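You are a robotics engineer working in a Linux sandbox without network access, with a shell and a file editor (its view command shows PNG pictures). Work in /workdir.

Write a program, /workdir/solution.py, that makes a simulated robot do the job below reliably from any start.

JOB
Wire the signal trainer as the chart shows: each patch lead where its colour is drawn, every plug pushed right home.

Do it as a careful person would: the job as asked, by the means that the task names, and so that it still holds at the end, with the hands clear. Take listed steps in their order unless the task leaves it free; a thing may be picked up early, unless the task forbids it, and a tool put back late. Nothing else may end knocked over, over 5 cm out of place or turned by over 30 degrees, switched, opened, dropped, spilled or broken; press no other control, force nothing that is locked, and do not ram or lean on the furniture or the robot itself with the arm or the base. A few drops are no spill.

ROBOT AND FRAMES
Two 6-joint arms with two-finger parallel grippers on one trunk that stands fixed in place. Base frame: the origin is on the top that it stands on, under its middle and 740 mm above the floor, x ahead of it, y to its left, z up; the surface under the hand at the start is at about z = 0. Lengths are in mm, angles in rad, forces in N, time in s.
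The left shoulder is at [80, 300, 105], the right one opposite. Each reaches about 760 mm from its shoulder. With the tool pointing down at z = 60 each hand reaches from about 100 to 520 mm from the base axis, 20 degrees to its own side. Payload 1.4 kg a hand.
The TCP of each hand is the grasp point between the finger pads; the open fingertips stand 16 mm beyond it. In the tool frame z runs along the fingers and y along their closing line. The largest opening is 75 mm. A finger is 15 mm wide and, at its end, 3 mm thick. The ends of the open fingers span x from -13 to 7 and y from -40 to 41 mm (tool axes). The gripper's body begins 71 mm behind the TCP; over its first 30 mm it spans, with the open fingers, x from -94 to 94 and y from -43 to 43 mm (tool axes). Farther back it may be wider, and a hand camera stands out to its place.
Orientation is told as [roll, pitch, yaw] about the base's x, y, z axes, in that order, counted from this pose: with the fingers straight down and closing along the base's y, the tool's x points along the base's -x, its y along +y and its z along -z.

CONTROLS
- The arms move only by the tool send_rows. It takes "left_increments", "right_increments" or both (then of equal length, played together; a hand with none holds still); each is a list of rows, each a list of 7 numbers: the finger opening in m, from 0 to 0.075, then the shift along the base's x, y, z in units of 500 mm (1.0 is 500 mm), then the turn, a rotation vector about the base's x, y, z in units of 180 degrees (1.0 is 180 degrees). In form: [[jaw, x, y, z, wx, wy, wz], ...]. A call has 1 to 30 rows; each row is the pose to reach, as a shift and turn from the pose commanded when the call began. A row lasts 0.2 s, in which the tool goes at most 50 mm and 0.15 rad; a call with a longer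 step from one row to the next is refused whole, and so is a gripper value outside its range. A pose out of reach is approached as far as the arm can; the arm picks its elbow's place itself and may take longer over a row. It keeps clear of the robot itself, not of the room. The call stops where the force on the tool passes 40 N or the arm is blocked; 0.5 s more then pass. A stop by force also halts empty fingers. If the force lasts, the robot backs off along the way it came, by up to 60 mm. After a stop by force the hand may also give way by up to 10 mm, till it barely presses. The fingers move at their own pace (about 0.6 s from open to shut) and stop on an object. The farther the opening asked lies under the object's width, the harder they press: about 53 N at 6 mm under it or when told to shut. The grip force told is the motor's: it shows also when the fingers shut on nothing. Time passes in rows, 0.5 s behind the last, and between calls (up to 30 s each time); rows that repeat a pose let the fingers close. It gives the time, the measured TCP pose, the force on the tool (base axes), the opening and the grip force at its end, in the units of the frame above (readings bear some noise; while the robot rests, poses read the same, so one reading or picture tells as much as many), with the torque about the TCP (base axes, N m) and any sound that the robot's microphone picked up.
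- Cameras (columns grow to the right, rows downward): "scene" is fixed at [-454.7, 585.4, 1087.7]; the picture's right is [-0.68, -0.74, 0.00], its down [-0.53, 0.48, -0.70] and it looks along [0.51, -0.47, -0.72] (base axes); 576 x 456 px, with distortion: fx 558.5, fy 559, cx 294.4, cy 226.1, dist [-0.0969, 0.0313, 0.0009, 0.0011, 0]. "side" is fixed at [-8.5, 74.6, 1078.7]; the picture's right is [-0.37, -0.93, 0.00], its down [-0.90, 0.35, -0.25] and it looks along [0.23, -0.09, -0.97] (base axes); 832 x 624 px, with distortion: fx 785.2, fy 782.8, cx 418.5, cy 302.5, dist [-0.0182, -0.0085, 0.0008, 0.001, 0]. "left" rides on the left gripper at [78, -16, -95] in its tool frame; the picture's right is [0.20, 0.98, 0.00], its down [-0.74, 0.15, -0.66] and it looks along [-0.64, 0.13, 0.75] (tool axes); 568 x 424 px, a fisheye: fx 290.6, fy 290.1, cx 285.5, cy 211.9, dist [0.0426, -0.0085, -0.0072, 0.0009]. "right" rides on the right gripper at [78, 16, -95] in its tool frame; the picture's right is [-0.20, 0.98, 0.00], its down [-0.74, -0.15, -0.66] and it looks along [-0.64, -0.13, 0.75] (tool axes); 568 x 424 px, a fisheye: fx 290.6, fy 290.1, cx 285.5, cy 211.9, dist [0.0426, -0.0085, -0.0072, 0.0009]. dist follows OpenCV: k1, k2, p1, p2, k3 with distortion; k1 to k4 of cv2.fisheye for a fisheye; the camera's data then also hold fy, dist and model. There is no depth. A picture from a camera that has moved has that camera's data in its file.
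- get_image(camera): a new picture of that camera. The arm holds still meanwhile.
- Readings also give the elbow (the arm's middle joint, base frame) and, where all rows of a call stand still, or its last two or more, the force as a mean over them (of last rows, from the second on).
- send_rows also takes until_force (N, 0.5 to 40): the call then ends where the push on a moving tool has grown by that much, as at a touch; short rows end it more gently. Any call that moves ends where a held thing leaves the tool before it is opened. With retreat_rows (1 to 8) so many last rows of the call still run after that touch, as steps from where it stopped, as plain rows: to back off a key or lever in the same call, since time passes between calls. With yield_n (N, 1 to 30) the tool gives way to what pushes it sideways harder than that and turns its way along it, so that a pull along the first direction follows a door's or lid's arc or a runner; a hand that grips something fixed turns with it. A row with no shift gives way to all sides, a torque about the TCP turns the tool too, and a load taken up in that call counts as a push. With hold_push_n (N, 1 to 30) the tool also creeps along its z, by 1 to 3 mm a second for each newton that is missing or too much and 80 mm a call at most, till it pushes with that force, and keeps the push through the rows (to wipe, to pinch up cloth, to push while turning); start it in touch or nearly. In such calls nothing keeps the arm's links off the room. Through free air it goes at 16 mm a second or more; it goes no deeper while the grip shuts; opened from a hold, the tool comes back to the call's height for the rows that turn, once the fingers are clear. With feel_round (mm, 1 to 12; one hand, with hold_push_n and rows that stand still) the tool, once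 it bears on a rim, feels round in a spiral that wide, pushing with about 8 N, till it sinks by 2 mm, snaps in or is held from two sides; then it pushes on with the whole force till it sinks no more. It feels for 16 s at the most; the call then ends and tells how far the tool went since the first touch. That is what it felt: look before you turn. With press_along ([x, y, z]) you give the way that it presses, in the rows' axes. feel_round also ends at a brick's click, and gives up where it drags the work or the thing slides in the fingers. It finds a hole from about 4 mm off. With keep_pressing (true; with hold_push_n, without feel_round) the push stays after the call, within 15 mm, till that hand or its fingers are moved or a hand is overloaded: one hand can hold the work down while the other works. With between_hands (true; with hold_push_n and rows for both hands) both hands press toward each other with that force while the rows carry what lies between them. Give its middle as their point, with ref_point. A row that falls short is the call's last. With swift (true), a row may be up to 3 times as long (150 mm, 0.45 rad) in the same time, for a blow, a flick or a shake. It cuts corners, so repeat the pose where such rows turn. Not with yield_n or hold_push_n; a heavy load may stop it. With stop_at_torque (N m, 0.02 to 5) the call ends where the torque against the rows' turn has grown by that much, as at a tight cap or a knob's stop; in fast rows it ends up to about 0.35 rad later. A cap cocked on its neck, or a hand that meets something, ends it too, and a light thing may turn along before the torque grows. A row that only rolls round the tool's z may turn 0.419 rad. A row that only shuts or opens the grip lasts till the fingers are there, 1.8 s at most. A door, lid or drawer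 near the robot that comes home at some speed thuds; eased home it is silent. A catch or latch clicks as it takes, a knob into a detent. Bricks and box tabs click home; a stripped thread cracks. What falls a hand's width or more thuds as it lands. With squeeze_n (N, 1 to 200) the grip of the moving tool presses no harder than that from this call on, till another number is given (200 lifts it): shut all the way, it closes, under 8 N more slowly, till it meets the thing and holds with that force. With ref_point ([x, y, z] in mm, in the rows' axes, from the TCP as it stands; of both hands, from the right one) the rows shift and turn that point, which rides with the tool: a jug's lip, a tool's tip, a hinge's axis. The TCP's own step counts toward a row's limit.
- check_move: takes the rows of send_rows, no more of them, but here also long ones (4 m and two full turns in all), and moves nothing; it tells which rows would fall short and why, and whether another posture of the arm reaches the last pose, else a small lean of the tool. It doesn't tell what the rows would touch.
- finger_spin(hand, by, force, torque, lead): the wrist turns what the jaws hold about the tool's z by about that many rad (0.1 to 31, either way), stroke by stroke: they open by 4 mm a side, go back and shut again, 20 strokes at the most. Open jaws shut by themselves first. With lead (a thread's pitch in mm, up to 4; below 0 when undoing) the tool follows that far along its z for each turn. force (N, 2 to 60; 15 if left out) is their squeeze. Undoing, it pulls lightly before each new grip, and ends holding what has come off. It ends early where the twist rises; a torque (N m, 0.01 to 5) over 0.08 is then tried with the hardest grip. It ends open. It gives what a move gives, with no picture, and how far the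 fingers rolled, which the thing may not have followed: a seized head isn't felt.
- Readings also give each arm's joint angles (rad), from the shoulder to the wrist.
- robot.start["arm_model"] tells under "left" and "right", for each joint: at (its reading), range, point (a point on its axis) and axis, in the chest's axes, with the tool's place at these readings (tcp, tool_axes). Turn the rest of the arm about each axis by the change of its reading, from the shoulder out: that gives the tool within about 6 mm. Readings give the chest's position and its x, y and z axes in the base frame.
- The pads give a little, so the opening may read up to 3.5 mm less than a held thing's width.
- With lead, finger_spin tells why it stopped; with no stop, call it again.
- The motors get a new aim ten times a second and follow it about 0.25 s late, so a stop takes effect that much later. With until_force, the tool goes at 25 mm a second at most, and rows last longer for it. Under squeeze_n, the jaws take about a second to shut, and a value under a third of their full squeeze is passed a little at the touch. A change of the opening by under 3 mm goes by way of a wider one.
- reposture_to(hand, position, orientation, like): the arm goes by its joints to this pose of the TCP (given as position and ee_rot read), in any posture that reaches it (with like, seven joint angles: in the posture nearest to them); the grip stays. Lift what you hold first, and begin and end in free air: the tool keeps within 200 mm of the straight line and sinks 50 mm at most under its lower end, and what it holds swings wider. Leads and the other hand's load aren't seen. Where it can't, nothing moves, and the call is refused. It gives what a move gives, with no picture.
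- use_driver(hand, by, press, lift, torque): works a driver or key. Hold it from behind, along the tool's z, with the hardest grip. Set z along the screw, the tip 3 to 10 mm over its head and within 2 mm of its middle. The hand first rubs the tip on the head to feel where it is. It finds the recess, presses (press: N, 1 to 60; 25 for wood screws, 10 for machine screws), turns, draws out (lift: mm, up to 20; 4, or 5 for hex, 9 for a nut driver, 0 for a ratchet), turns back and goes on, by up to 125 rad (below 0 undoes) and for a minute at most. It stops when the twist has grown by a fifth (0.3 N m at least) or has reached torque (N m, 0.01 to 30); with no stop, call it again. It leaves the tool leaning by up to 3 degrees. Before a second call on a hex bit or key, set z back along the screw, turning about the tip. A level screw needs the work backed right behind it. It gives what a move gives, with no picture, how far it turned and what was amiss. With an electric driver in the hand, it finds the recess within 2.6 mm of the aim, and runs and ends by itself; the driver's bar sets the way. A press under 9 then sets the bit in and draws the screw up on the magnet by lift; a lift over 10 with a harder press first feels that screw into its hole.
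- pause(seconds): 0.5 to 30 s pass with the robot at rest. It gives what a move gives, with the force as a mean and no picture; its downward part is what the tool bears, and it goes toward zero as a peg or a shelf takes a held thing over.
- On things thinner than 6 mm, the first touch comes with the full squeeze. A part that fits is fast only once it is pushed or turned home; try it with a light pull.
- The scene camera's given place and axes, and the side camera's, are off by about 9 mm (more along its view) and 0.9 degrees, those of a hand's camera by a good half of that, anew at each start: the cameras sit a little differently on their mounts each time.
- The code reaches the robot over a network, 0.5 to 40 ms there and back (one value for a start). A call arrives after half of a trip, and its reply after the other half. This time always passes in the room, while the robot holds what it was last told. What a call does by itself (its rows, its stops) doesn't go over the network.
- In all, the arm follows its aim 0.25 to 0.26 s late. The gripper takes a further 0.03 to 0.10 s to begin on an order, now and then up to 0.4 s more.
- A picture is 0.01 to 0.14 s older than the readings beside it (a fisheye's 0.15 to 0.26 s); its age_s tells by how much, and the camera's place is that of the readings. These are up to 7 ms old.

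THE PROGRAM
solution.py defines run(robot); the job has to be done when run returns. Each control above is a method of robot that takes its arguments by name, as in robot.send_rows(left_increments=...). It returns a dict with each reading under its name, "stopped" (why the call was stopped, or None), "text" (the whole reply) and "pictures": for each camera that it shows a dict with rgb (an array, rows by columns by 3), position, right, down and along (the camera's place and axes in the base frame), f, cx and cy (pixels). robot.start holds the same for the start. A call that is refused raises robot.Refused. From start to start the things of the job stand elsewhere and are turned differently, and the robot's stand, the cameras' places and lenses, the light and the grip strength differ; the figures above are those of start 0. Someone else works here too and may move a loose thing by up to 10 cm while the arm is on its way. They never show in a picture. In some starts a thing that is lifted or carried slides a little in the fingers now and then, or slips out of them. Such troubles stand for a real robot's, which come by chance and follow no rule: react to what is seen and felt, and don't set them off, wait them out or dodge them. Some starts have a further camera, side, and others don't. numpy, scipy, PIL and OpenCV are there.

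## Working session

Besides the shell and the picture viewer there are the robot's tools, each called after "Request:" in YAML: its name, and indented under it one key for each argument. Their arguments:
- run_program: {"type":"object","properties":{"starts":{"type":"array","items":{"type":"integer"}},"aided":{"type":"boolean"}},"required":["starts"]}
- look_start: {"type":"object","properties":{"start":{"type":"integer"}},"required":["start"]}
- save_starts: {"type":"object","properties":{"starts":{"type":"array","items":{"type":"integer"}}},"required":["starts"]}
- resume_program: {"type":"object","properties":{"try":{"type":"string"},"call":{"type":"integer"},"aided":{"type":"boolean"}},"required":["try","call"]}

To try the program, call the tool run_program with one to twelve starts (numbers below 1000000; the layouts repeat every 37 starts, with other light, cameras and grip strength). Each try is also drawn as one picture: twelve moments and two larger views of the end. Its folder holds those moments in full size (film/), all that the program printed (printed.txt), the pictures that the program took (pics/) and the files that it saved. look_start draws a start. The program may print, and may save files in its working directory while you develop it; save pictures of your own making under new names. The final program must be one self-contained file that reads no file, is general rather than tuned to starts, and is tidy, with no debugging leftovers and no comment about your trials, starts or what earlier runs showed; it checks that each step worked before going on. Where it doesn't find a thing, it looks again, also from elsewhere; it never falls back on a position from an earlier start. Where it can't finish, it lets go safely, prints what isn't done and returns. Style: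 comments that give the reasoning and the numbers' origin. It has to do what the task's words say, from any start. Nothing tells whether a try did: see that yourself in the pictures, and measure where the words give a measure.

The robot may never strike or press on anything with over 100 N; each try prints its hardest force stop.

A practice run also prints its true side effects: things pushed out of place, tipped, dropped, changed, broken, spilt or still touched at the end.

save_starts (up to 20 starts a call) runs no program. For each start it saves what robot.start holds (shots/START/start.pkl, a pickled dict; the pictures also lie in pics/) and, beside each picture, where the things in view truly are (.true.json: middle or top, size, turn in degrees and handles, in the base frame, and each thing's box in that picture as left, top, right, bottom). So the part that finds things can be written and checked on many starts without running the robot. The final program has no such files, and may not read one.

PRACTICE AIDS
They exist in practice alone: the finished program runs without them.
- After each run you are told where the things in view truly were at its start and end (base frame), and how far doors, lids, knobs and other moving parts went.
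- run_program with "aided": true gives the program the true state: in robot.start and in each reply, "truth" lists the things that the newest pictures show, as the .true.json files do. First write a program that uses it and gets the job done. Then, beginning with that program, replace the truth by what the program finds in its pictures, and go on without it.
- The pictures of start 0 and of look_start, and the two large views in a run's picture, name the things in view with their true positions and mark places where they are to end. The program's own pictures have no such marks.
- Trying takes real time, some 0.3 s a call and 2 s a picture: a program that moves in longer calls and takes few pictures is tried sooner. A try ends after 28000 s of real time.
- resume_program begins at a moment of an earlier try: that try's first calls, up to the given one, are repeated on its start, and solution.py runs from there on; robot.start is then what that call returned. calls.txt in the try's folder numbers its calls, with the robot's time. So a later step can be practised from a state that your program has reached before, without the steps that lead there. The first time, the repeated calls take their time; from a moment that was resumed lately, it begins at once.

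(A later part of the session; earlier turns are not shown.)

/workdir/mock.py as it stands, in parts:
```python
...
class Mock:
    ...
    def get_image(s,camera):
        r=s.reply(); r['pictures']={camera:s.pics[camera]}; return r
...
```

Request:
run_program:
  starts: [0,1,2,4,5,8,9,11,18,19,24,25]
  aided: true

```text
start 0: the program ran to its end; ended at 464 s after 281 calls; force stops 0; side effects: none; picture: runs/038_start0/film.png
truly, at the start (base frame, mm): red patch lead middle [176.0, 173.0, 3.0]; red banana plug middle [140.0, 76.0, 6.0], turned -105.0 degrees; red banana plug middle [179.0, 69.0, 6.0], turned -107.0 degrees; green patch lead middle [174.0, -263.0, 3.0]; green banana plug middle [128.0, -171.0, 6.0], turned -65.0 degrees; green banana plug middle [166.0, -160.0, 6.0], turned -74.0 degrees; yellow patch lead middle [316.0, 271.0, 3.0]; yellow banana plug middle [323.0, 168.0, 6.0], turned -59.0 degrees; yellow banana plug middle [362.0, 178.0, 6.0], turned -78.0 degrees; white patch lead middle [393.0, -386.0, 4.0]; white banana plug middle [339.0, -294.0, 6.0], turned -90.0 degrees; white banana plug middle [378.0, -286.0, 6.0], turned 125.0 degrees; blue patch lead middle [456.0, 305.0, 3.0]; blue banana plug middle [407.0, 214.0, 6.0], turned -110.0 degrees; blue banana plug middle [445.0, 202.0, 6.0], turned -102.0 degrees; black patch lead middle [447.0, -365.0, 4.0]
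truly, at the end (base frame, mm): red patch lead middle [176.0, 173.0, 3.0]; red banana plug middle [140.0, 76.0, 6.0], turned -105.0 degrees; red banana plug middle [179.0, 69.0, 6.0], turned -107.0 degrees; green patch lead middle [314.0, -6.0, 90.0]; green banana plug middle [362.0, 9.0, 60.0], turned -86.0 degrees; green banana plug middle [296.0, -62.0, 60.0], turned -15.0 degrees; yellow patch lead middle [289.0, 0.0, 119.0]; yellow banana plug middle [295.0, 70.0, 60.0], turned 118.0 degrees; yellow banana plug middle [363.0, -26.0, 60.0], turned -86.0 degrees; white patch lead middle [393.0, -386.0, 4.0]; white banana plug middle [339.0, -294.0, 6.0], turned -90.0 degrees; white banana plug middle [378.0, -286.0, 6.0], turned 125.0 degrees; blue patch lead middle [456.0, 305.0, 3.0]; blue banana plug middle [407.0, 214.0, 6.0], turned -110.0 degrees; blue banana plug middle [445.0, 202.0, 6.0], turned -102.0 degrees; black patch lead middle [447.0, -365.0, 4.0]

start 1: the program ran to its end; ended at 565 s after 326 calls; force stops 0; side effects: none; picture: runs/038_start1/film.png
truly, at the start (base frame, mm): red patch lead middle [233.0, 291.0, 3.0]; red banana plug middle [213.0, 189.0, 6.0], turned -96.0 degrees; red banana plug middle [253.0, 189.0, 6.0], turned -98.0 degrees; green patch lead middle [181.0, -274.0, 3.0]; green banana plug middle [213.0, -176.0, 6.0], turned -110.0 degrees; green banana plug middle [248.0, -196.0, 6.0], turned -119.0 degrees; yellow patch lead middle [321.0, 248.0, 3.0]; yellow banana plug middle [301.0, 147.0, 6.0], turned -75.0 degrees; yellow banana plug middle [341.0, 147.0, 6.0], turned -93.0 degrees; white patch lead middle [303.0, -342.0, 3.0]; white banana plug middle [290.0, -240.0, 6.0],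 turned -84.0 degrees; white banana plug middle [330.0, -242.0, 6.0], turned -93.0 degrees; blue patch lead middle [408.0, 271.0, 3.0]; blue banana plug middle [389.0, 169.0, 6.0], turned -93.0 degrees; blue banana plug middle [429.0, 169.0, 6.0], turned -85.0 degrees; black patch lead middle [475.0, -384.0, 3.0]
truly, at the end (base frame, mm): red patch lead middle [233.0, 291.0, 3.0]; red banana plug middle [213.0, 189.0, 6.0], turned -96.0 degrees; red banana plug middle [253.0, 189.0, 6.0], turned -98.0 degrees; green patch lead middle [385.0, -9.0, 90.0]; green banana plug middle [417.0, -1.0, 60.0], turned -1.0 degrees; green banana plug middle [350.0, -72.0, 60.0], turned 62.0 degrees; yellow patch lead middle [418.0, 14.0, 86.0]; yellow banana plug middle [417.0, -35.0, 60.0], turned -162.0 degrees; yellow banana plug middle [351.0, 61.0, 60.0], turned 109.0 degrees; white patch lead middle [303.0, -342.0, 3.0]; white banana plug middle [290.0, -240.0, 6.0], turned -84.0 degrees; white banana plug middle [330.0, -242.0, 6.0], turned -93.0 degrees; blue patch lead middle [408.0, 271.0, 3.0]; blue banana plug middle [389.0, 169.0, 6.0], turned -93.0 degrees; blue banana plug middle [429.0, 169.0, 6.0], turned -85.0 degrees; black patch lead middle [475.0, -384.0, 3.0]

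start 2: the program ran to its end; ended at 498 s after 284 calls; force stops 0; side effects: none; picture: runs/038_start2/film.png
truly, at the start (base frame, mm): red patch lead middle [204.0, 151.0, 3.0]; red banana plug middle [164.0, 56.0, 6.0], turned -108.0 degrees; red banana plug middle [203.0, 48.0, 6.0], turned -110.0 degrees; green patch lead middle [171.0, -345.0, 3.0]; green banana plug middle [161.0, -242.0, 6.0], turned -86.0 degrees; green banana plug middle [201.0, -246.0, 6.0], turned -95.0 degrees; yellow patch lead middle [348.0, 257.0, 3.0]; yellow banana plug middle [338.0, 154.0, 6.0], turned -69.0 degrees; yellow banana plug middle [378.0, 158.0, 6.0], turned -88.0 degrees; white patch lead middle [332.0, -385.0, 3.0]; white banana plug middle [309.0, -284.0, 6.0], turned -79.0 degrees; white banana plug middle [349.0, -284.0, 6.0], turned -88.0 degrees; blue patch lead middle [420.0, 293.0, 3.0]; blue banana plug middle [409.0, 190.0, 6.0], turned -88.0 degrees; blue banana plug middle [449.0, 194.0, 6.0], turned -80.0 degrees; black patch lead middle [447.0, -393.0, 3.0]
truly, at the end (base frame, mm): red patch lead middle [204.0, 151.0, 3.0]; red banana plug middle [164.0, 56.0, 6.0], turned -108.0 degrees; red banana plug middle [203.0, 48.0, 6.0], turned -110.0 degrees; green patch lead middle [325.0, -11.0, 108.0]; green banana plug middle [389.0, 15.0, 60.0], turned -76.0 degrees; green banana plug middle [333.0, -65.0, 60.0], turned 5.0 degrees; yellow patch lead middle [373.0, 68.0, 120.0]; yellow banana plug middle [314.0, 66.0, 60.0], turned 118.0 degrees; yellow banana plug middle [394.0, -19.0, 60.0], turned -153.0 degrees; white patch lead middle [332.0, -385.0, 3.0]; white banana plug middle [309.0, -284.0, 6.0], turned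 -79.0 degrees; white banana plug middle [349.0, -284.0, 6.0], turned -88.0 degrees; blue patch lead middle [420.0, 293.0, 3.0]; blue banana plug middle [409.0, 190.0, 6.0], turned -88.0 degrees; blue banana plug middle [449.0, 194.0, 6.0], turned -80.0 degrees; black patch lead middle [447.0, -393.0, 3.0]

start 4: the program ran to its end; ended at 426 s after 252 calls; force stops 0; side effects: none; picture: runs/038_start4/film.png
truly, at the start (base frame, mm): red patch lead middle [109.0, -56.0, 3.0]; red banana plug middle [105.0, -159.0, 6.0], turned -87.0 degrees; red banana plug middle [144.0, -153.0, 6.0], turned -89.0 degrees; green patch lead middle [137.0, -552.0, 3.0]; green banana plug middle [78.0, -468.0, 6.0], turned -56.0 degrees; green banana plug middle [114.0, -452.0, 6.0], turned -65.0 degrees; yellow patch lead middle [318.0, 46.0, 3.0]; yellow banana plug middle [277.0, -49.0, 6.0], turned -87.0 degrees; yellow banana plug middle [316.0, -58.0, 6.0], turned -106.0 degrees; white patch lead middle [329.0, -615.0, 3.0]; white banana plug middle [265.0, -534.0, 6.0], turned -54.0 degrees; white banana plug middle [301.0, -516.0, 6.0], turned -63.0 degrees; blue patch lead middle [418.0, 31.0, 3.0]; blue banana plug middle [364.0, -57.0, 6.0], turned -113.0 degrees; blue banana plug middle [402.0, -71.0, 6.0], turned -105.0 degrees; black patch lead middle [401.0, -637.0, 3.0]
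truly, at the end (base frame, mm): red patch lead middle [109.0, -56.0, 3.0]; red banana plug middle [105.0, -159.0, 6.0], turned -87.0 degrees; red banana plug middle [144.0, -153.0, 6.0], turned -89.0 degrees; green patch lead middle [301.0, -257.0, 79.0]; green banana plug middle [314.0, -249.0, 60.0], turned 11.0 degrees; green banana plug middle [247.0, -321.0, 60.0], turned 153.0 degrees; yellow patch lead middle [263.0, -126.0, 46.0]; yellow banana plug middle [247.0, -188.0, 60.0], turned 22.0 degrees; yellow banana plug middle [384.0, -107.0, 6.0], turned -91.0 degrees; white patch lead middle [329.0, -615.0, 3.0]; white banana plug middle [265.0, -534.0, 6.0], turned -54.0 degrees; white banana plug middle [301.0, -516.0, 6.0], turned -63.0 degrees; blue patch lead middle [418.0, 31.0, 3.0]; blue banana plug middle [364.0, -57.0, 6.0], turned -113.0 degrees; blue banana plug middle [402.0, -71.0, 6.0], turned -105.0 degrees; black patch lead middle [401.0, -637.0, 3.0]

start 5: the program ran to its end; ended at 456 s after 291 calls; force stops 0; side effects: none; picture: runs/038_start5/film.png
truly, at the start (base frame, mm): red patch lead middle [244.0, 260.0, 3.0]; red banana plug middle [254.0, 156.0, 6.0], turned -79.0 degrees; red banana plug middle [292.0, 168.0, 6.0], turned -81.0 degrees; green patch lead middle [271.0, -393.0, 3.0]; green banana plug middle [232.0, -297.0, 6.0], turned -69.0 degrees; green banana plug middle [271.0, -290.0, 6.0], turned -78.0 degrees; yellow patch lead middle [378.0, 253.0, 3.0]; yellow banana plug middle [345.0, 155.0, 6.0], turned -82.0 degrees; yellow banana plug middle [385.0, 149.0, 6.0], turned -101.0 degrees; white patch lead middle [402.0, -358.0, 3.0]; white banana plug middle [342.0, -274.0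, 6.0], turned -72.0 degrees; white banana plug middle [379.0, -257.0, 6.0], turned -93.0 degrees; blue patch lead middle [445.0, 270.0, 3.0]; blue banana plug middle [422.0, 170.0, 6.0], turned -95.0 degrees; blue banana plug middle [462.0, 169.0, 6.0], turned -87.0 degrees; black patch lead middle [426.0, -401.0, 4.0]
truly, at the end (base frame, mm): red patch lead middle [244.0, 260.0, 3.0]; red banana plug middle [254.0, 156.0, 6.0], turned -79.0 degrees; red banana plug middle [292.0, 168.0, 6.0], turned -74.0 degrees; green patch lead middle [344.0, -13.0, 86.0]; green banana plug middle [396.0, 8.0, 60.0], turned -79.0 degrees; green banana plug middle [344.0, -75.0, 60.0], turned 69.0 degrees; yellow patch lead middle [333.0, 20.0, 139.0]; yellow banana plug middle [318.0, 55.0, 60.0], turned 128.0 degrees; yellow banana plug middle [403.0, -26.0, 60.0], turned -143.0 degrees; white patch lead middle [402.0, -358.0, 3.0]; white banana plug middle [342.0, -274.0, 6.0], turned -72.0 degrees; white banana plug middle [379.0, -257.0, 6.0], turned -93.0 degrees; blue patch lead middle [445.0, 270.0, 3.0]; blue banana plug middle [422.0, 170.0, 6.0], turned -95.0 degrees; blue banana plug middle [462.0, 169.0, 6.0], turned -87.0 degrees; black patch lead middle [426.0, -401.0, 4.0]

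start 8: the program ran to its end; ended at 443 s after 276 calls; force stops 0; side effects: none; picture: runs/038_start8/film.png
truly, at the start (base frame, mm): red patch lead middle [113.0, -63.0, 3.0]; red banana plug middle [119.0, -167.0, 6.0], turned -81.0 degrees; red banana plug middle [158.0, -157.0, 6.0], turned -83.0 degrees; green patch lead middle [122.0, -591.0, 3.0]; green banana plug middle [113.0, -488.0, 6.0], turned -87.0 degrees; green banana plug middle [153.0, -492.0, 6.0], turned -96.0 degrees; yellow patch lead middle [289.0, -6.0, 3.0]; yellow banana plug middle [274.0, -109.0, 6.0], turned -72.0 degrees; yellow banana plug middle [314.0, -107.0, 6.0], turned -90.0 degrees; white patch lead middle [327.0, -688.0, 4.0]; white banana plug middle [283.0, -595.0, 6.0], turned -145.0 degrees; white banana plug middle [322.0, -584.0, 6.0], turned -169.0 degrees; blue patch lead middle [384.0, -41.0, 3.0]; blue banana plug middle [361.0, -141.0, 6.0], turned -94.0 degrees; blue banana plug middle [401.0, -142.0, 6.0], turned -86.0 degrees; black patch lead middle [374.0, -674.0, 3.0]
truly, at the end (base frame, mm): red patch lead middle [318.0, -237.0, 72.0]; red banana plug middle [209.0, -172.0, 8.0], turned -14.0 degrees; red banana plug middle [292.0, -322.0, 60.0], turned -5.0 degrees; green patch lead middle [360.0, -346.0, 81.0]; green banana plug middle [363.0, -299.0, 60.0], turned -91.0 degrees; green banana plug middle [285.0, -359.0, 60.0], turned 166.0 degrees; yellow patch lead middle [376.0, -266.0, 86.0]; yellow banana plug middle [357.0, -334.0, 60.0], turned -86.0 degrees; yellow banana plug middle [306.0, -228.0, 60.0], turned 14.0 degrees; white patch lead middle [327.0, -688.0, 4.0]; white banana plug middle [283.0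, -595.0, 6.0], turned -145.0 degrees; white banana plug middle [322.0, -584.0, 6.0], turned -169.0 degrees; blue patch lead middle [384.0, -41.0, 3.0]; blue banana plug middle [361.0, -141.0, 6.0], turned -94.0 degrees; blue banana plug middle [401.0, -142.0, 6.0], turned -86.0 degrees; black patch lead middle [374.0, -674.0, 3.0]

start 9: the program ran to its end; ended at 466 s after 294 calls; force stops 0; side effects: none; picture: runs/038_start9/film.png
truly, at the start (base frame, mm): red patch lead middle [272.0, -25.0, 3.0]; red banana plug middle [270.0, -128.0, 6.0], turned -85.0 degrees; red banana plug middle [310.0, -121.0, 6.0], turned -87.0 degrees; green patch lead middle [206.0, -569.0, 3.0]; green banana plug middle [184.0, -468.0, 6.0], turned -79.0 degrees; green banana plug middle [224.0, -467.0, 6.0], turned -88.0 degrees; yellow patch lead middle [384.0, -29.0, 3.0]; yellow banana plug middle [362.0, -131.0, 6.0], turned -76.0 degrees; yellow banana plug middle [402.0, -132.0, 6.0], turned -95.0 degrees; white patch lead middle [302.0, -635.0, 3.0]; white banana plug middle [308.0, -532.0, 6.0], turned -95.0 degrees; white banana plug middle [347.0, -542.0, 6.0], turned -104.0 degrees; blue patch lead middle [563.0, -22.0, 3.0]; blue banana plug middle [501.0, -104.0, 6.0], turned -119.0 degrees; blue banana plug middle [536.0, -122.0, 6.0], turned -111.0 degrees; black patch lead middle [487.0, -679.0, 3.0]
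truly, at the end (base frame, mm): red patch lead middle [482.0, -186.0, 40.0]; red banana plug middle [353.0, -150.0, 6.0], turned -99.0 degrees; red banana plug middle [471.0, -227.0, 60.0], turned 10.0 degrees; green patch lead middle [409.0, -289.0, 87.0]; green banana plug middle [471.0, -297.0, 60.0], turned -110.0 degrees; green banana plug middle [403.0, -368.0, 60.0], turned 171.0 degrees; yellow patch lead middle [473.0, -284.0, 79.0]; yellow banana plug middle [471.0, -332.0, 60.0], turned -174.0 degrees; yellow banana plug middle [404.0, -235.0, 60.0], turned 11.0 degrees; white patch lead middle [302.0, -635.0, 3.0]; white banana plug middle [308.0, -532.0, 6.0], turned -113.0 degrees; white banana plug middle [347.0, -542.0, 6.0], turned -104.0 degrees; blue patch lead middle [563.0, -22.0, 3.0]; blue banana plug middle [501.0, -104.0, 6.0], turned -119.0 degrees; blue banana plug middle [536.0, -122.0, 6.0], turned -111.0 degrees; black patch lead middle [487.0, -679.0, 3.0]

start 11: the program ran to its end; ended at 731 s after 450 calls; force stops 0; side effects: none; picture: runs/038_start11/film.png
truly, at the start (base frame, mm): red patch lead middle [324.0, -46.0, 3.0]; red banana plug middle [301.0, -147.0, 6.0], turned -97.0 degrees; red banana plug middle [341.0, -148.0, 6.0], turned -99.0 degrees; green patch lead middle [341.0, -675.0, 3.0]; green banana plug middle [288.0, -586.0, 6.0], turned -61.0 degrees; green banana plug middle [325.0, -573.0, 6.0], turned -70.0 degrees; yellow patch lead middle [430.0, -6.0, 3.0]; yellow banana plug middle [383.0, -98.0, 6.0], turned -90.0 degrees; yellow banana plug middle [421.0, -109.0, 6.0], turned -109.0 degrees; white patch lead middle [425.0, -657.0, 4.0]; white banana plug middle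 [391.0, -557.0, 6.0], turned -106.0 degrees; white banana plug middle [428.0, -557.0, 6.0], turned 133.0 degrees; blue patch lead middle [490.0, -73.0, 3.0]; blue banana plug middle [463.0, -173.0, 6.0], turned -97.0 degrees; blue banana plug middle [503.0, -176.0, 6.0], turned -89.0 degrees; black patch lead middle [474.0, -671.0, 4.0]
truly, at the end (base frame, mm): red patch lead middle [417.0, -184.0, 45.0]; red banana plug middle [306.0, -158.0, 6.0], turned -95.0 degrees; red banana plug middle [373.0, -217.0, 60.0], turned 13.0 degrees; green patch lead middle [383.0, -315.0, 72.0]; green banana plug middle [380.0, -287.0, 60.0], turned 0.0 degrees; green banana plug middle [319.0, -364.0, 60.0], turned 167.0 degrees; yellow patch lead middle [375.0, -245.0, 82.0]; yellow banana plug middle [308.0, -232.0, 60.0], turned 13.0 degrees; yellow banana plug middle [382.0, -322.0, 63.0], turned -169.0 degrees; white patch lead middle [425.0, -657.0, 4.0]; white banana plug middle [391.0, -557.0, 6.0], turned -106.0 degrees; white banana plug middle [428.0, -557.0, 6.0], turned 133.0 degrees; blue patch lead middle [490.0, -73.0, 3.0]; blue banana plug middle [463.0, -173.0, 6.0], turned -53.0 degrees; blue banana plug middle [503.0, -176.0, 6.0], turned -89.0 degrees; black patch lead middle [474.0, -671.0, 4.0]

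start 18: the program ran to its end; ended at 443 s after 266 calls; force stops 0; side effects: none; picture: runs/038_start18/film.png
truly, at the start (base frame, mm): red patch lead middle [238.0, 268.0, 3.0]; red banana plug middle [228.0, 164.0, 6.0], turned -90.0 degrees; red banana plug middle [268.0, 168.0, 6.0], turned -92.0 degrees; green patch lead middle [277.0, -361.0, 3.0]; green banana plug middle [230.0, -269.0, 6.0], turned -65.0 degrees; green banana plug middle [269.0, -258.0, 6.0], turned -74.0 degrees; yellow patch lead middle [311.0, 253.0, 3.0]; yellow banana plug middle [332.0, 151.0, 6.0], turned -52.0 degrees; yellow banana plug middle [369.0, 167.0, 6.0], turned -71.0 degrees; white patch lead middle [374.0, -373.0, 3.0]; white banana plug middle [348.0, -272.0, 6.0], turned -77.0 degrees; white banana plug middle [388.0, -270.0, 6.0], turned -86.0 degrees; blue patch lead middle [455.0, 260.0, 3.0]; blue banana plug middle [411.0, 166.0, 6.0], turned -107.0 degrees; blue banana plug middle [450.0, 157.0, 6.0], turned -99.0 degrees; black patch lead middle [441.0, -367.0, 3.0]
truly, at the end (base frame, mm): red patch lead middle [238.0, 268.0, 3.0]; red banana plug middle [228.0, 164.0, 6.0], turned -90.0 degrees; red banana plug middle [268.0, 168.0, 6.0], turned -92.0 degrees; green patch lead middle [362.0, -9.0, 85.0]; green banana plug middle [421.0, -7.0, 60.0], turned -103.0 degrees; green banana plug middle [347.0, -72.0, 60.0], turned 69.0 degrees; yellow patch lead middle [357.0, -4.0, 140.0]; yellow banana plug middle [360.0, 60.0, 60.0], turned 103.0 degrees; yellow banana plug middle [418.0, -42.0, 60.0], turned 166.0 degrees; white patch lead middle [374.0, -373.0, 3.0]; white banana plug middle [348.0, -272.0, 6.0],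 turned -77.0 degrees; white banana plug middle [388.0, -270.0, 6.0], turned -86.0 degrees; blue patch lead middle [455.0, 260.0, 3.0]; blue banana plug middle [416.0, 166.0, 6.0], turned -91.0 degrees; blue banana plug middle [450.0, 157.0, 6.0], turned -99.0 degrees; black patch lead middle [441.0, -367.0, 3.0]

start 19: the program ran to its end; ended at 534 s after 343 calls; force stops 0; side effects: none; picture: runs/038_start19/film.png
truly, at the start (base frame, mm): red patch lead middle [115.0, -81.0, 3.0]; red banana plug middle [89.0, -181.0, 6.0], turned -99.0 degrees; red banana plug middle [129.0, -183.0, 6.0], turned -101.0 degrees; green patch lead middle [71.0, -556.0, 3.0]; green banana plug middle [93.0, -455.0, 6.0], turned -104.0 degrees; green banana plug middle [130.0, -471.0, 6.0], turned -113.0 degrees; yellow patch lead middle [281.0, -25.0, 3.0]; yellow banana plug middle [287.0, -129.0, 6.0], turned -60.0 degrees; yellow banana plug middle [326.0, -119.0, 6.0], turned -79.0 degrees; white patch lead middle [248.0, -678.0, 3.0]; white banana plug middle [261.0, -575.0, 6.0], turned -99.0 degrees; white banana plug middle [299.0, -588.0, 6.0], turned -108.0 degrees; blue patch lead middle [389.0, -14.0, 3.0]; blue banana plug middle [369.0, -116.0, 6.0], turned -93.0 degrees; blue banana plug middle [409.0, -116.0, 6.0], turned -85.0 degrees; black patch lead middle [401.0, -543.0, 3.0]
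truly, at the end (base frame, mm): red patch lead middle [302.0, -321.0, 116.0]; red banana plug middle [231.0, -346.0, 60.0], turned -146.0 degrees; red banana plug middle [298.0, -242.0, 63.0], turned 23.0 degrees; green patch lead middle [240.0, -313.0, 85.0]; green banana plug middle [298.0, -312.0, 60.0], turned -6.0 degrees; green banana plug middle [231.0, -383.0, 60.0], turned 135.0 degrees; yellow patch lead middle [302.0, -273.0, 85.0]; yellow banana plug middle [231.0, -251.0, 60.0], turned 55.0 degrees; yellow banana plug middle [298.0, -347.0, 60.0], turned 94.0 degrees; white patch lead middle [248.0, -678.0, 3.0]; white banana plug middle [261.0, -575.0, 6.0], turned -99.0 degrees; white banana plug middle [299.0, -588.0, 6.0], turned -108.0 degrees; blue patch lead middle [389.0, -14.0, 3.0]; blue banana plug middle [370.0, -116.0, 6.0], turned -108.0 degrees; blue banana plug middle [409.0, -116.0, 6.0], turned -85.0 degrees; black patch lead middle [401.0, -543.0, 3.0]

start 24: the program ran to its end; ended at 466 s after 289 calls; force stops 0; side effects: none; picture: runs/038_start24/film.png
truly, at the start (base frame, mm): red patch lead middle [100.0, -99.0, 3.0]; red banana plug middle [142.0, -194.0, 6.0], turned -61.0 degrees; red banana plug middle [175.0, -171.0, 6.0], turned -63.0 degrees; green patch lead middle [136.0, -548.0, 3.0]; green banana plug middle [118.0, -446.0, 6.0], turned -81.0 degrees; green banana plug middle [158.0, -447.0, 6.0], turned -90.0 degrees; yellow patch lead middle [326.0, 24.0, 3.0]; yellow banana plug middle [289.0, -72.0, 6.0], turned -85.0 degrees; yellow banana plug middle [328.0, -79.0, 6.0], turned -103.0 degrees; white patch lead middle [342.0, -599.0, 4.0]; white banana plug middle [285.0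, -513.0, 6.0], turned 47.0 degrees; white banana plug middle [324.0, -496.0, 6.0], turned -4.0 degrees; blue patch lead middle [384.0, 8.0, 3.0]; blue banana plug middle [370.0, -94.0, 6.0], turned -90.0 degrees; blue banana plug middle [410.0, -92.0, 6.0], turned -82.0 degrees; black patch lead middle [358.0, -630.0, 4.0]
truly, at the end (base frame, mm): red patch lead middle [279.0, -178.0, 66.0]; red banana plug middle [158.0, -176.0, 9.0], turned 24.0 degrees; red banana plug middle [287.0, -268.0, 60.0], turned 8.0 degrees; green patch lead middle [351.0, -257.0, 78.0]; green banana plug middle [353.0, -232.0, 60.0], turned 11.0 degrees; green banana plug middle [288.0, -306.0, 60.0], turned 168.0 degrees; yellow patch lead middle [298.0, -260.0, 92.0]; yellow banana plug middle [285.0, -173.0, 60.0], turned 28.0 degrees; yellow banana plug middle [354.0, -267.0, 60.0], turned -85.0 degrees; white patch lead middle [342.0, -599.0, 4.0]; white banana plug middle [285.0, -513.0, 6.0], turned 47.0 degrees; white banana plug middle [324.0, -496.0, 6.0], turned -4.0 degrees; blue patch lead middle [384.0, 8.0, 3.0]; blue banana plug middle [370.0, -94.0, 6.0], turned -90.0 degrees; blue banana plug middle [410.0, -92.0, 6.0], turned -82.0 degrees; black patch lead middle [358.0, -630.0, 4.0]

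start 25: the program ran to its end; ended at 421 s after 257 calls; force stops 0; side effects: none; picture: runs/038_start25/film.png
truly, at the start (base frame, mm): red patch lead middle [172.0, -236.0, 3.0]; red banana plug middle [212.0, -331.0, 6.0], turned -62.0 degrees; red banana plug middle [246.0, -309.0, 6.0], turned -64.0 degrees; green patch lead middle [210.0, -642.0, 3.0]; green banana plug middle [215.0, -538.0, 6.0], turned -94.0 degrees; green banana plug middle [254.0, -548.0, 6.0], turned -104.0 degrees; yellow patch lead middle [380.0, -61.0, 3.0]; yellow banana plug middle [364.0, -163.0, 6.0], turned -73.0 degrees; yellow banana plug middle [404.0, -162.0, 6.0], turned -91.0 degrees; white patch lead middle [348.0, -707.0, 3.0]; white banana plug middle [366.0, -605.0, 6.0], turned -102.0 degrees; white banana plug middle [403.0, -620.0, 6.0], turned -111.0 degrees; blue patch lead middle [446.0, -75.0, 3.0]; blue banana plug middle [440.0, -178.0, 6.0], turned -85.0 degrees; blue banana plug middle [480.0, -173.0, 6.0], turned -77.0 degrees; black patch lead middle [488.0, -720.0, 3.0]
truly, at the end (base frame, mm): red patch lead middle [172.0, -236.0, 3.0]; red banana plug middle [212.0, -331.0, 6.0], turned -62.0 degrees; red banana plug middle [246.0, -309.0, 6.0], turned -64.0 degrees; green patch lead middle [427.0, -332.0, 109.0]; green banana plug middle [473.0, -347.0, 60.0], turned -127.0 degrees; green banana plug middle [396.0, -409.0, 60.0], turned 163.0 degrees; yellow patch lead middle [481.0, -330.0, 88.0]; yellow banana plug middle [468.0, -382.0, 60.0], turned -150.0 degrees; yellow banana plug middle [415.0, -278.0, 60.0], turned 3.0 degrees; white patch lead middle [348.0, -707.0, 3.0]; white banana plug middle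 [366.0, -605.0, 6.0], turned -102.0 degrees; white banana plug middle [403.0, -620.0, 6.0], turned -111.0 degrees; blue patch lead middle [446.0, -75.0, 3.0]; blue banana plug middle [440.0, -178.0, 6.0], turned -85.0 degrees; blue banana plug middle [480.0, -173.0, 6.0], turned -77.0 degrees; black patch lead middle [488.0, -720.0, 3.0]
```

```bash
cd /workdir && python3 sm.py 038 2>&1 | cut -c1-700
```

```text
0: gre11R@49.✓ gre2R@132✓ yel8L@188✓ yel3L@230✓ CAP 4
1: gre11R@53.✓ gre2R@123✓ yel8L@178✓ MV@223 !missed yel3L@247... st✓ CAP 4
2: gre11R@50.✓ gre2R@111.✓ PROUD green 2 POP st✓ yel8L@191✓ yel3L@234.✓ CAP 4
4: gre11R@28✓ gre2R@78.✓ PROUD green 2 POP st..✓ PROUD green 2 POP st.✓ PROUD green 2 POP st✓ yel8R@213✓ CAP 3
5: gre11R@49✓ gre2R@98✓ yel8L@152✓ yel3L@200 SNAG@226 !heldup yel3L@250✓ CAP 4
8: gre11R@32.✓ gre2R@93✓ yel8R@142✓ yel3R@191✓ red10R@237✓ CAP 5
9: gre11R@26✓ gre2R@78..✓ yel8R@162✓ yel3R@208✓ red0R@257✓ CAP 5
11: gre11R@27.✓ gre2R@91✓ yel8R@142✓ yel3R@191✓ red0R@239... st.✓ PROUD red 0 POP st. st... st..✓ CAP 5
18: gre11R@53.✓ gre2R@114✓ yel8L@181✓ yel3L@225✓ CAP 4
19: gre11R@28✓ gre2R@76✓ yel8R@127✓ yel3R@173✓ red0R@224✓ red10R@272... st✓ CAP 6
24: gre11R@28.✓ gre2R@90✓ yel8R@139✓ yel3R@191✓ red10R@246✓ CAP 5
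25: gre11R@26✓ MV@76 gre2R@96✓ yel8R@161✓ yel3R@207.✓ CAP 4
{'missed': 1, 'heldup': 1}
```

```bash
cd /workdir && cat t19.py; cat seg.sh; for s in 4 11 19 2; do echo == $s; grep -E "rises|SEATED|PROUD|HOME|STIR" runs/038_start$s/log.txt | cut -c1-150; done; python3 t46.py 038 4 11 19
```

```text
from dev import *
import sys
# when do seated plugs change height?
for s in sys.argv[2:]:
    R=[r for r in records(f'runs/{sys.argv[1]}_start{s}') if r[1]=='view']
    H={}
    for r in R:
        v=r[2]; t0,yaw=r[3],r[4]
        for t in v.truth or []:
            if 'banana' not in t['name']: continue
            c=(np.array(t['centre'])-t0)@turn(2,yaw)
            d=norm(SOCKETS[:,:2]-c[:2])
            if d.min()<12 and 57<c[2]<70 and t['tilt']>160 or d.min()<12 and 57<c[2]<70 and t['tilt']<20:
                k=(t['name'].split()[0],int(d.argmin())); h=H.setdefault(k,[])
                if not h or abs(h[-1][1]-c[2])>.4: h.append((r[0],c[2]))
    print(s,'; '.join('%s%d '%k+' '.join('%d:%g'%x for x in h) for k,h in H.items()))
#!/bin/bash
# usage: seg.sh run from to [exclude]
awk -F'[][]' -v a=$2 -v b=$3 '/^\[/{if($2+0>=a&&$2+0<=b)print}' /workdir/runs/$1/log.txt | grep -Ev "CHECKP|${4:-zzzz}" | tr -s ' ' | sed 's/\[ /[/g; s/\. / /g; s/\.\]/]/g' | cut -c1-140
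== 4
[67] HOME grip [-2.9  0.3 18.2] 22 side 3 tip err [-1.  -0.6  0.5]
[69] rises 11:-0.5/93
[69] == SEATED green 11
[130] HOME grip [ 7.   1.  10.1] 20 side 1 tip err [-1.3 -0.4  0. ]
[132] rises 2:2.2/61
[132] == PROUD green 2
[135] == STIR 20
[160] HOME grip [7.3 1.3 7.3] 17 side 0 tip err [-0.3 -0.  -2.1]
[162] rises 2:4.0/71
[162] == PROUD green 2
[165] == STIR 30
[181] HOME grip [7.7 1.5 7.1] 16 side 0 tip err [-0.2 -0.3 -1.7]
[183] rises 2:5.2/68
[183] == PROUD green 2
[186] == STIR 40
[202] HOME grip [8.8 1.1 7. ] 13 side 0 tip err [-0.7 -0.3 -0.1]
[204] rises 2:3.5/76
[204] == SEATED green 2
[248] HOME grip [-0.6  1.  20.3] 16 side 0 tip err [-0.1 -0.2 -0.2]
[250] rises 8:0.5/82
[250] == SEATED yellow 8
== 11
[70] HOME grip [-1.6  0.2 17.1] 14 side 0 tip err [-0.2 -0.  -0.6]
[72] rises 11:0.0/92
[72] == SEATED green 11
[131] HOME grip [8.1 0.1 5.6] 20 side 0 tip err [-0.5 -0.5  0.6]
[133] rises 2:0.0/52
[133] == SEATED green 2
[181] HOME grip [-3.8  0.1 17.7] 15 side 0 tip err [-0.8 -0.2  0.9]
[183] rises 8:0.0/77
[183] == SEATED yellow 8
[228] HOME grip [ 9.   0.3 16.4] 15 side 0 tip err [-0.6 -0.6 -3.3]
[230] rises 3:-0.5/12
[230] == SEATED yellow 3
[294] == STIR 20
[325] HOME grip [-0.6  0.2 20.3] 12 side 0 tip err [-2.6 -0.1 -0.8]
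[327] rises 0:1.8/45
[327] == PROUD red 0
[330] == STIR 30
[365] == STIR 40
[399] == STIR 20
[446] HOME grip [ 3.4  0.2 17.2] 2 side 0 tip err [-2.5 -0.  -0.5]
[448] rises
[448] == SEATED red 0
== 19
[63] HOME grip [-0.3 -0.5 20.4] 16 side 2 tip err [-0.1  0.  -1.3]
[65] rises 11:0.0/85
[65] == SEATED green 11
[116] HOME grip [-2.3  1.1 18.7] 30 side -3 tip err [-0.9  0.7 -1.6]
[118] rises 2:0.5/25
[118] == SEATED green 2
[163] HOME grip [-2.5  1.  19.3] 17 side -3 tip err [ 0.1  0.6 -1.5]
[165] rises 8:-0.2/80
[165] == SEATED yellow 8
[212] HOME grip [11.8 -0.9 13.4] 17 side 3 tip err [-1.3 -1.2  0.6]
[214] rises 3:3.5/14
[214] == SEATED yellow 3
[259] HOME grip [-1.2  0.3 22.8] 20 side -1 tip err [-1.4  0.5 -3.7]
[261] rises
[261] == SEATED red 0
[321] == STIR 20
[339] HOME grip [-2.5 -0.5 22.1] 23 side 2 tip err [ 0.8  0.6 -3. ]
[341] rises
[341] == SEATED red 10
== 2
[97] HOME grip [ 8.5 -0.8 12.5] 18 side 1 tip err [ 0.  -0.9 -1.3]
[99] rises 11:-0.5/83
[99] == SEATED green 11
[153] HOME grip [-2.6 -0.1 24.5] 24 side 0 tip err [-0.6  0.5 -0.7]
[155] rises 2:2.0/28
[155] == PROUD green 2
[158] == STIR 20
[176] HOME grip [-3.4 -0.1 25.1] 27 side -1 tip err [-0.6  0.5 -1.5]
[178] rises 2:-0.2/34
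[178] == SEATED green 2
[225] HOME grip [ 9.4 -0.  13.2] 20 side 1 tip err [-0.7  0.2  0.2]
[227] rises 8:-0.2/53
[227] == SEATED yellow 8
[280] HOME grip [12.   0.  15.3] 13 side 0 tip err [ 0.2  0.1 -1.1]
[282] rises
[282] == SEATED yellow 3
4 green2@78 |8>15✓P |3>4 |5>11✓P |5>11✓P |6>12✓
11 green11@27 |2>2 |9>12✓
11 red0@239 |1>1 |1>2 |0>1 |5>10>>16 z62 s3✓P |8>12>>18 z63 s2>>18 z63 |3>4 |1>1 |2>2 |1>2 |1>1 |1>9>>11 z65 s2✓
19 red10@272 |3>3 |0>-0 |1>1 |0>7✓
```

```bash
cd /workdir && cat src/d_plug.py; cat pz.py
```

```text
# ---------------------------------------------------------------- seeing plugs

# A plug's frame lies in the middle of its square body, x toward the pin's tip.
HALF_BODY = np.array([13., 6., 6.])
ROUNDING = 1.5
TIP = 30.
# Shares of red, green and blue under white balance, and how far from them a pixel may lie.
HUES = {'red': ((.66, .18, .16), .36), 'yellow': ((.485, .40, .115), .26),
        'blue': ((.175, .29, .535), .22), 'green': ((.215, .49, .295), .16),
        'white': ((.333, .333, .333), .055), 'black': ((.333, .333, .333), .15)}
GREYS = 'black', 'white'
TABLE_HUE = np.array([.30, .366, .334])


def smooth(image, sigma):
    return cv2.GaussianBlur(image, (0, 0), sigma)


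def ramp(x, zero, one):
    return np.clip((x - zero) / (one - zero), 0, 1)


def colour_layers(view, colour):
    """Layers: how well a pixel fits a lead's colour, then its shade and two hue measures."""
    rgb = smooth(view.rgb.astype(np.float32), .6) / view.arm.white.astype(np.float32) + 1.5
    hue, shade = rgb / rgb.sum(-1, keepdims=True), np.log(rgb.mean(-1))
    centre, reach = HUES[colour]
    fits = ramp(norm(hue - centre), reach, .3 * reach)
    if colour in GREYS:
        # Shade is judged against the table nearby, which evens out shadows and exposure.
        table = (norm(hue - TABLE_HUE) < .022)[::4, ::4].astype(np.float32)
        usual = (shade[::4, ::4] * table).sum() / table.sum() if table.sum() > 200 else np.percentile(shade, 85) - .5
        level = (smooth(shade[::4, ::4] * table, 5) + .02 * usual) / (smooth(table, 5) + .02)
        above = shade - cv2.resize(level, shade.shape[::-1])
        if colour == 'white':
            fits = fits * ramp(above, -.25, .2)
        else:                           # a deep shadow is as dark as the plug, but it is still green
            grey = ramp(hue[..., 1], TABLE_HUE[1], 1 / 3)
            fits = fits * ramp(above, 0, -.4) * ramp(grey - .55 * above, .6, 1.05)
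    return np.dstack([fits, shade / .4, (hue[..., 1] - hue[..., 0]) / .066,
                      (hue[..., 1] - hue[..., 2]) / .1]).astype(np.float32)


class Clutter:
    """Tells for points of the table or the panel how plainly a lead covers them in all of some views."""

    def __init__(self, bench, views):
        self.bench, self.maps = bench, []
        for view in views:
            fits = np.array([colour_layers(view, colour)[..., 0] for colour in HUES]) * view.sight
            self.maps.append((view, np.dstack([fits.max(0), fits[:4].max(0)])))     # the panel is white and black

    def __call__(self, points):
        floor = self.bench.floor(points)
        points = points * [1, 1, 0] + (floor[..., None] + 6) * UP
        covered = np.min([ramp(sample(fits, view.project(points)), .3, .7) for view, fits in self.maps], 0)
        return np.where(floor > 0, covered[..., 1], covered[..., 0])


def plug_axes(x):
    """x: middle (3), bearing of the pin, its dip, roll about it."""
    return turn(2, x[..., 3]) @ turn(1, x[..., 4]) @ turn(0, x[..., 5])


def plug_fit(view, layers, middle, axes, blur, shows=lambda points: 1.):
    """(support, length) of the outlines of plugs at many poses: support / length is 1 at best.

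    The outline of the body and the sleeve behind it must part the lead's colour from other
    colours; the bare pin must differ from what lies beside it and beyond its tip. Only what
    `shows` past the fingers counts.
    """
    ray = unit(middle - view.t)[:, None]
    edges = inv(axes)
    across = np.cross(ray, edges)
    seen, across = norm(across), unit(across)
    corner = (np.sign(across @ axes) * (1 - np.eye(3)) * (HALF_BODY - ROUNDING)) @ edges + ROUNDING * across
    which = [0] * 5 + [1, 1, 2, 2]
    along = edges[:, which] * np.array([-10, -5, 0, 5, 10, -3.3, 3.3, -3.3, 3.3])[:, None]
    axis, side = edges[:, :1], across[:, :1]
    along = np.concatenate([along, axis * np.array([-16., -19.5, -25.])[:, None]], 1)
    rim = np.concatenate([corner[:, which], side * np.array([3.7, 2.8, 1.8])[:, None]], 1)
    out = across[:, which + [0] * 3]
    depth = np.minimum(blur, np.r_[[9.] * 9, 3.7, 2.8, 1.8])[:, None]
    points = middle[:, None] + np.array([[along + s * (rim + d * out) for s in (1, -1)] for d in (-depth, blur)])
    inside, outside = sample(layers, view.project(points))[..., 0]
    weight = seen[:, which + [0] * 3] * np.r_[[5.] * 9, 3, 3, 3] * shows(points[0]) * np.ones_like(inside)
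    support, length = ((inside - outside) * weight).sum((0, 2)), weight.sum((0, 2))

    onward = np.cross(side, ray)
    pin = axis * np.array([19., 22.5, 26., TIP - 1])[:, None]
    pin[:, 3:] -= onward * (blur - .6)
    beyond = axis * (TIP - 1) + onward * (blur + 1)
    points = np.concatenate([pin - .7 * side, pin + .7 * side, pin - (2.5 + blur) * side,
                             pin + (2.5 + blur) * side, beyond], 1)
    f = sample(layers, view.project(middle[:, None] + points))[..., 1:]
    f, beyond = f[:, :16].reshape(-1, 4, 4, 3), f[:, 16]

    def differs(a, b):
        return np.tanh(norm(a - b))
    stands_out = (np.minimum(differs(f[:, :2], f[:, 2:3]), differs(f[:, :2], f[:, 3:])).mean(1)
                  * ramp(norm(f[:, :2, :, 1:]).mean(1), 2., 1.))
    ends = np.minimum(differs(beyond, f[:, 2, 3]), differs(beyond, f[:, 3, 3]))
    # Seen from behind, the body hides the pin's root, or all of it.
    clear = (np.array([19., 22.5, 26., TIP - 1]) - HALF_BODY[0]) * seen[:, :1] - 6 * (ray * axis).sum(-1)
    weight = np.array([6., 6., 6., 12.]) * ramp(clear, 0, 1.5) * shows(middle[:, None] + pin)
    return support + (stands_out * weight).sum(1) - ends * weight[:, 3], length + weight.sum(1)


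def reversed_by(view, layers, middle, axis):
    """0 to 1: how much more plainly a cable runs on from the plug's tip than from its rear."""
    ray = unit(middle - view.t)
    side = unit(np.cross(ray, axis))
    angle = np.arange(-60, 61, 10)[:, None, None] * DEG
    along, across = (np.cos(a) * np.cross(side, ray) + np.sin(a) * side for a in (angle, angle + np.pi / 2))
    line = TIP * axis + along * np.array([4., 8, 12, 16])[:, None]
    on, left, right = (sample(layers, view.project(middle + np.array([line + d * across, -line - d * across])))[..., 0]
                       for d in (0, 4, -4))
    tip, rear = (on - np.maximum(left, right)).mean(-1).max(-1)
    return np.clip(tip - rear, 0, 1)


def optimise(score, x, spread, rounds=14, size=240):
    """Cross-entropy search; score(population, blur) is asked with ever sharper outlines."""
    random = np.random.default_rng(0)
    shape = np.diag(spread)
    for blur in np.geomspace(2.5, .7, rounds):
        population = x + random.standard_normal((size, len(x))) @ shape
        best = population[np.argsort(-score(population, blur))[:size // 8]]
        cov = .7 * (best - x).T @ (best - x) / len(best) + .3 * shape.T @ shape
        x, shape = best.mean(0), np.linalg.cholesky(cov + 1e-12 * np.eye(len(x))).T
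    return x


def resting_height(x):
    """Height of a plug's middle over the surface on which its body or its pin rests."""
    down = plug_axes(x)[..., 2, :]
    return np.maximum(abs(down) @ (HALF_BODY - ROUNDING) + ROUNDING, 2 - (TIP - 1) * down[..., 0])


def fit_plug(sights, x, floor, freedom):
    """Refines a plug's pose x in (view, layers) pairs; returns it and its worst fit in them.

    With `freedom` near 0 the plug lies flat at the height `floor`; at 1 its cable may have
    tipped it up, rolled it or lifted it off.
    """
    def fits(population, blur):
        return np.array([plug_fit(v, layers, population[:, :3], plug_axes(population), blur)
                         for v, layers in sights])

    def score(population, blur):
        support, length = np.swapaxes(fits(population, blur), 0, 1)
        lifted = population[:, 2] - floor - resting_height(population)
        return ((support - .3 * length).sum(0) - 4 * np.log1p((lifted / 2) ** 2) - 3 * np.minimum(lifted + 2, 0) ** 2
                - 2 * ((population[:, 4:] / freedom / [.3, .45]) ** 2).sum(1))
    best = optimise(score, x, [2.5, 2.5, 1 + 2 * freedom, .2, .2 * freedom, .3 * freedom], rounds=16)
    support, length = fits(best[None], 1.5)[..., 0].T
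    backward = np.mean([reversed_by(*sight, best[:3], plug_axes(best)[:, 0]) for sight in sights])
    return best, (support / length).min() - .35 * backward


def plug_candidates(view, layers, middles):
    """The few poses, at these middles and of any heading, that best fit a flat plug."""
    i, angle = combos(np.arange(len(middles)), np.arange(24) * np.pi / 12)
    poses = np.c_[middles[i], angle, np.zeros((len(i), 2))]
    fits = np.concatenate([np.divide(*plug_fit(view, layers, part[:, :3], plug_axes(part), 2.5))
                           for part in np.array_split(poses, len(poses) // 4000 + 1)])
    chosen = []
    while len(chosen) < 8 and fits.max() > .25:
        chosen.append(poses[fits.argmax()])
        fits[(norm(poses[:, :3] - chosen[-1][:3]) < 14) & (np.cos(angle - chosen[-1][3]) > 0)] = 0
    return chosen


# How far a plug may stand proud of its socket (mm), and how it may be turned in it.
RISES, TWISTS = np.arange(-1, 7.1, .25), np.arange(0, 90, 5) * DEG
COLLAR_HEIGHT = 1.3
PROUD = 1.4                         # a plug that is home measures up to 1 mm, one on a cable 1.8 to 3.5


def seat_fit(view, layers, socket, colour):
    """How plainly a plug's lower edge shows over the socket's collar, for each twist and rise.

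    The view is told in the trainer's frame, with the layers of all colours. Whatever its colour,
    the collar is darker than the plug, in whose shadow it lies. From 28 to 55 degrees above the
    panel, this tells the rise to 0.5 mm; other views count for nothing.
    """
    others = [layers[c][..., 0] for c in ('red', 'green', 'yellow', 'blue') if c != colour and c[0] != COLLARS[socket]]
    layers = np.dstack([layers[colour][..., :2], (1 - np.max(others, 0)) * view.sight])
    ray = unit(SOCKETS[socket] - view.t)
    face = (TWISTS[:, None] + np.arange(4) * np.pi / 2)[:, None, :, None]
    out, along = heading(face), heading(face + np.pi / 2)
    below = unit(np.cross(along, ray))
    below *= np.sign((below * (out - UP)).sum(-1, keepdims=True))
    edge = (SOCKETS[socket] + (6 - ROUNDING) * out + np.linspace(-3.6, 3.6, 7)[:, None] * along + ROUNDING * below
            + (COLLAR_HEIGHT + ROUNDING + RISES)[:, None, None, None] * UP)
    below = below * max(.6, 1.2 * norm(SOCKETS[socket] - view.t) / view.focal[0])
    body, inside, outside = (sample(layers, view.project(p)) for p in (edge + 4 * UP, edge - below, edge + below))
    weight = ramp(-out @ unit(ray * [1, 1, 0]), .3, 1) * body[..., 0] * outside[..., 2]
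    telling = ramp(abs(np.arcsin(-ray[2]) - 41 * DEG), 18 * DEG, 12 * DEG) * (norm(SOCKETS[socket] - view.t) < 280)
    return (np.tanh(np.maximum(inside - outside, 0)[..., 1]) * weight).mean(-1).sum(-1) * telling


def standing(view, layers, socket):
    """How plainly a plug stands in a socket: over 0.7 in a free view, under 0.5 if the socket is bare."""
    points = SOCKETS[socket] + np.array([[0, 2, 4], [16, 20, 24]])[..., None, None] * UP + 3 * heading(np.arange(6) * np.pi / 3)
    return sample(layers, view.project(points))[..., 0].mean((1, 2)).min()


def seat_of(fit, twist):
    """(plainness, twist, rise) of the best fit; a plug seldom turns from the twist it was left at."""
    fit = fit * (.7 + .3 * np.cos(4 * (TWISTS - twist)))[:, None]
    i, j = np.unravel_index(fit.argmax(), fit.shape)
    return fit[i, j], TWISTS[i], RISES[j]
from dev import *
import sys
# usage: pz.py run cols start:call[,call..]:socket ...  zoom about a socket
run,cols=sys.argv[1],int(sys.argv[2]); ims=[];L=[];C={}
for a in sys.argv[3:]:
    s,ns,k=a.split(':')
    if s not in C: C[s]={r[0]:r for r in records(f'runs/{run}_start{s}') if r[1]=='view'}
    for n in map(int,ns.split(',')):
        n=max(j for j in C[s] if j<=n); r=C[s][n]; v=unslim(r[2]).within(r[3],turn(2,r[4]))
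        ims.append(crop(v,v.project(SOCKETS[int(k)]+14*UP),1.5,90)[0][...,::-1].copy() if 0 else cv2.resize(crop(v,v.project(SOCKETS[int(k)]+14*UP),2,85)[0][...,::-1].copy(),(280,280))); L.append(f'{s}:{n}')
mont(ims,cols,'v/a.png',1,labels=L)
```

```bash
cd /workdir && python3 t19.py 038 4 11 19 2; python3 pz.py 038 4 4:132,162,183,204:2 2:155,178:2 11:230:3 19:261:0
```

```text
4 
11 green11 70:60; green2 131:60; yellow8 181:60; yellow3 228:62 371:63; red0 315:62 325:61 327:62 350:63 436:65 446:60
19 
2 green11 97:60; green2 153:60; yellow8 225:60; yellow3 280:60
```

View /workdir/v/a.png

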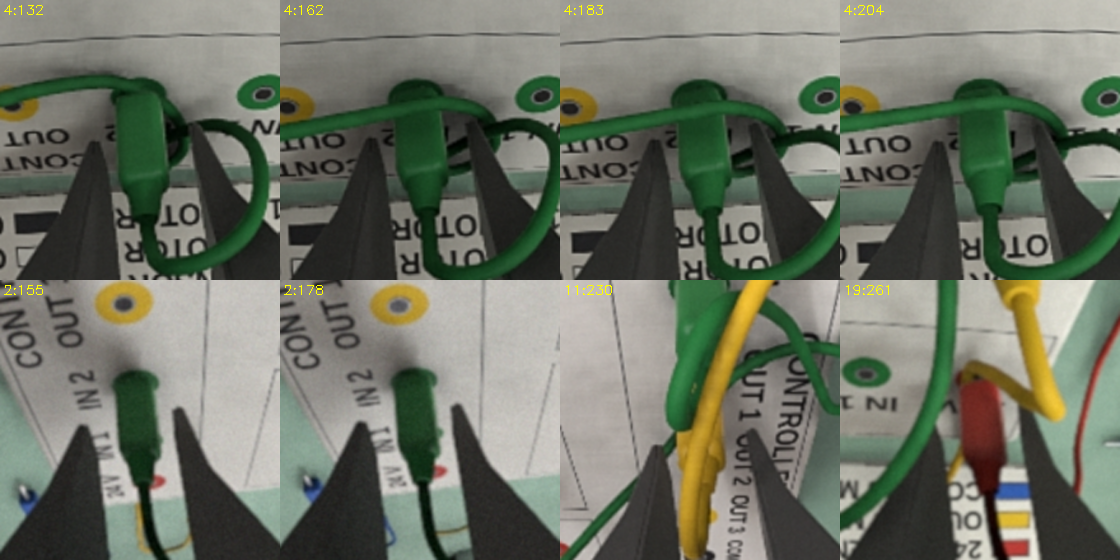

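```bash
cd /workdir && for s in 0 1 4 11 19; do grep CHECKP runs/038_start$s/log.txt | tail -1; done; cat > solution.py <<'E'
import time,os
def run(robot):
    print(time.strftime('%X'),os.cpu_count())
    for i in range(6):
        t=time.time(); robot.get_image(camera='left'); a=time.time()-t
        t=time.time(); robot.pause(seconds=2); print(round(a,2),round(time.time()-t,2))
    print(time.strftime('%X'))
E
```

```text
[225] CHECKPOINT yellow t 382.2 wall 705.27 moves,pics [547.9  95.5] cpu 48.52
[236] CHECKPOINT yellow t 404.6 wall 732.85 moves,pics [556.7  97.7] cpu 60.79
[206] CHECKPOINT yellow t 361.4 wall 862.35 moves,pics [734.1  67.5] cpu 36.91
[232] CHECKPOINT red t 374.9 wall 795.6 moves,pics [645.3  80.7] cpu 45.83
[263] CHECKPOINT red t 401.1 wall 842.92 moves,pics [689.5  91.9] cpu 46.64
```

Request:
run_program:
  starts: [0]
  aided: true

```text
start 0: the program ran to its end; ended at 15 s after 12 calls; force stops 0; side effects: none; picture: runs/039_start0/film.png
truly, at the start (base frame, mm): red patch lead middle [176.0, 173.0, 3.0]; red banana plug middle [140.0, 76.0, 6.0], turned -105.0 degrees; red banana plug middle [179.0, 69.0, 6.0], turned -107.0 degrees; green patch lead middle [174.0, -263.0, 3.0]; green banana plug middle [128.0, -171.0, 6.0], turned -65.0 degrees; green banana plug middle [166.0, -160.0, 6.0], turned -74.0 degrees; yellow patch lead middle [316.0, 271.0, 3.0]; yellow banana plug middle [323.0, 168.0, 6.0], turned -59.0 degrees; yellow banana plug middle [362.0, 178.0, 6.0], turned -78.0 degrees; white patch lead middle [393.0, -386.0, 4.0]; white banana plug middle [339.0, -294.0, 6.0], turned -90.0 degrees; white banana plug middle [378.0, -286.0, 6.0], turned 125.0 degrees; blue patch lead middle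 [456.0, 305.0, 3.0]; blue banana plug middle [407.0, 214.0, 6.0], turned -110.0 degrees; blue banana plug middle [445.0, 202.0, 6.0], turned -102.0 degrees; black patch lead middle [447.0, -365.0, 4.0]
truly, at the end (base frame, mm): red patch lead middle [176.0, 173.0, 3.0]; red banana plug middle [140.0, 76.0, 6.0], turned -105.0 degrees; red banana plug middle [179.0, 69.0, 6.0], turned -107.0 degrees; green patch lead middle [174.0, -263.0, 3.0]; green banana plug middle [128.0, -171.0, 6.0], turned -65.0 degrees; green banana plug middle [166.0, -160.0, 6.0], turned -74.0 degrees; yellow patch lead middle [316.0, 271.0, 3.0]; yellow banana plug middle [323.0, 168.0, 6.0], turned -59.0 degrees; yellow banana plug middle [362.0, 178.0, 6.0], turned -78.0 degrees; white patch lead middle [393.0, -386.0, 4.0]; white banana plug middle [339.0, -294.0, 6.0], turned -90.0 degrees; white banana plug middle [378.0, -286.0, 6.0], turned 125.0 degrees; blue patch lead middle [456.0, 305.0, 3.0]; blue banana plug middle [407.0, 214.0, 6.0], turned -110.0 degrees; blue banana plug middle [445.0, 202.0, 6.0], turned -102.0 degrees; black patch lead middle [447.0, -365.0, 4.0]
06:27:56 2
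1.2 1.59
1.09 1.37
1.63 1.71
1.0 1.62
1.52 1.54
1.0 1.68
06:28:13
```

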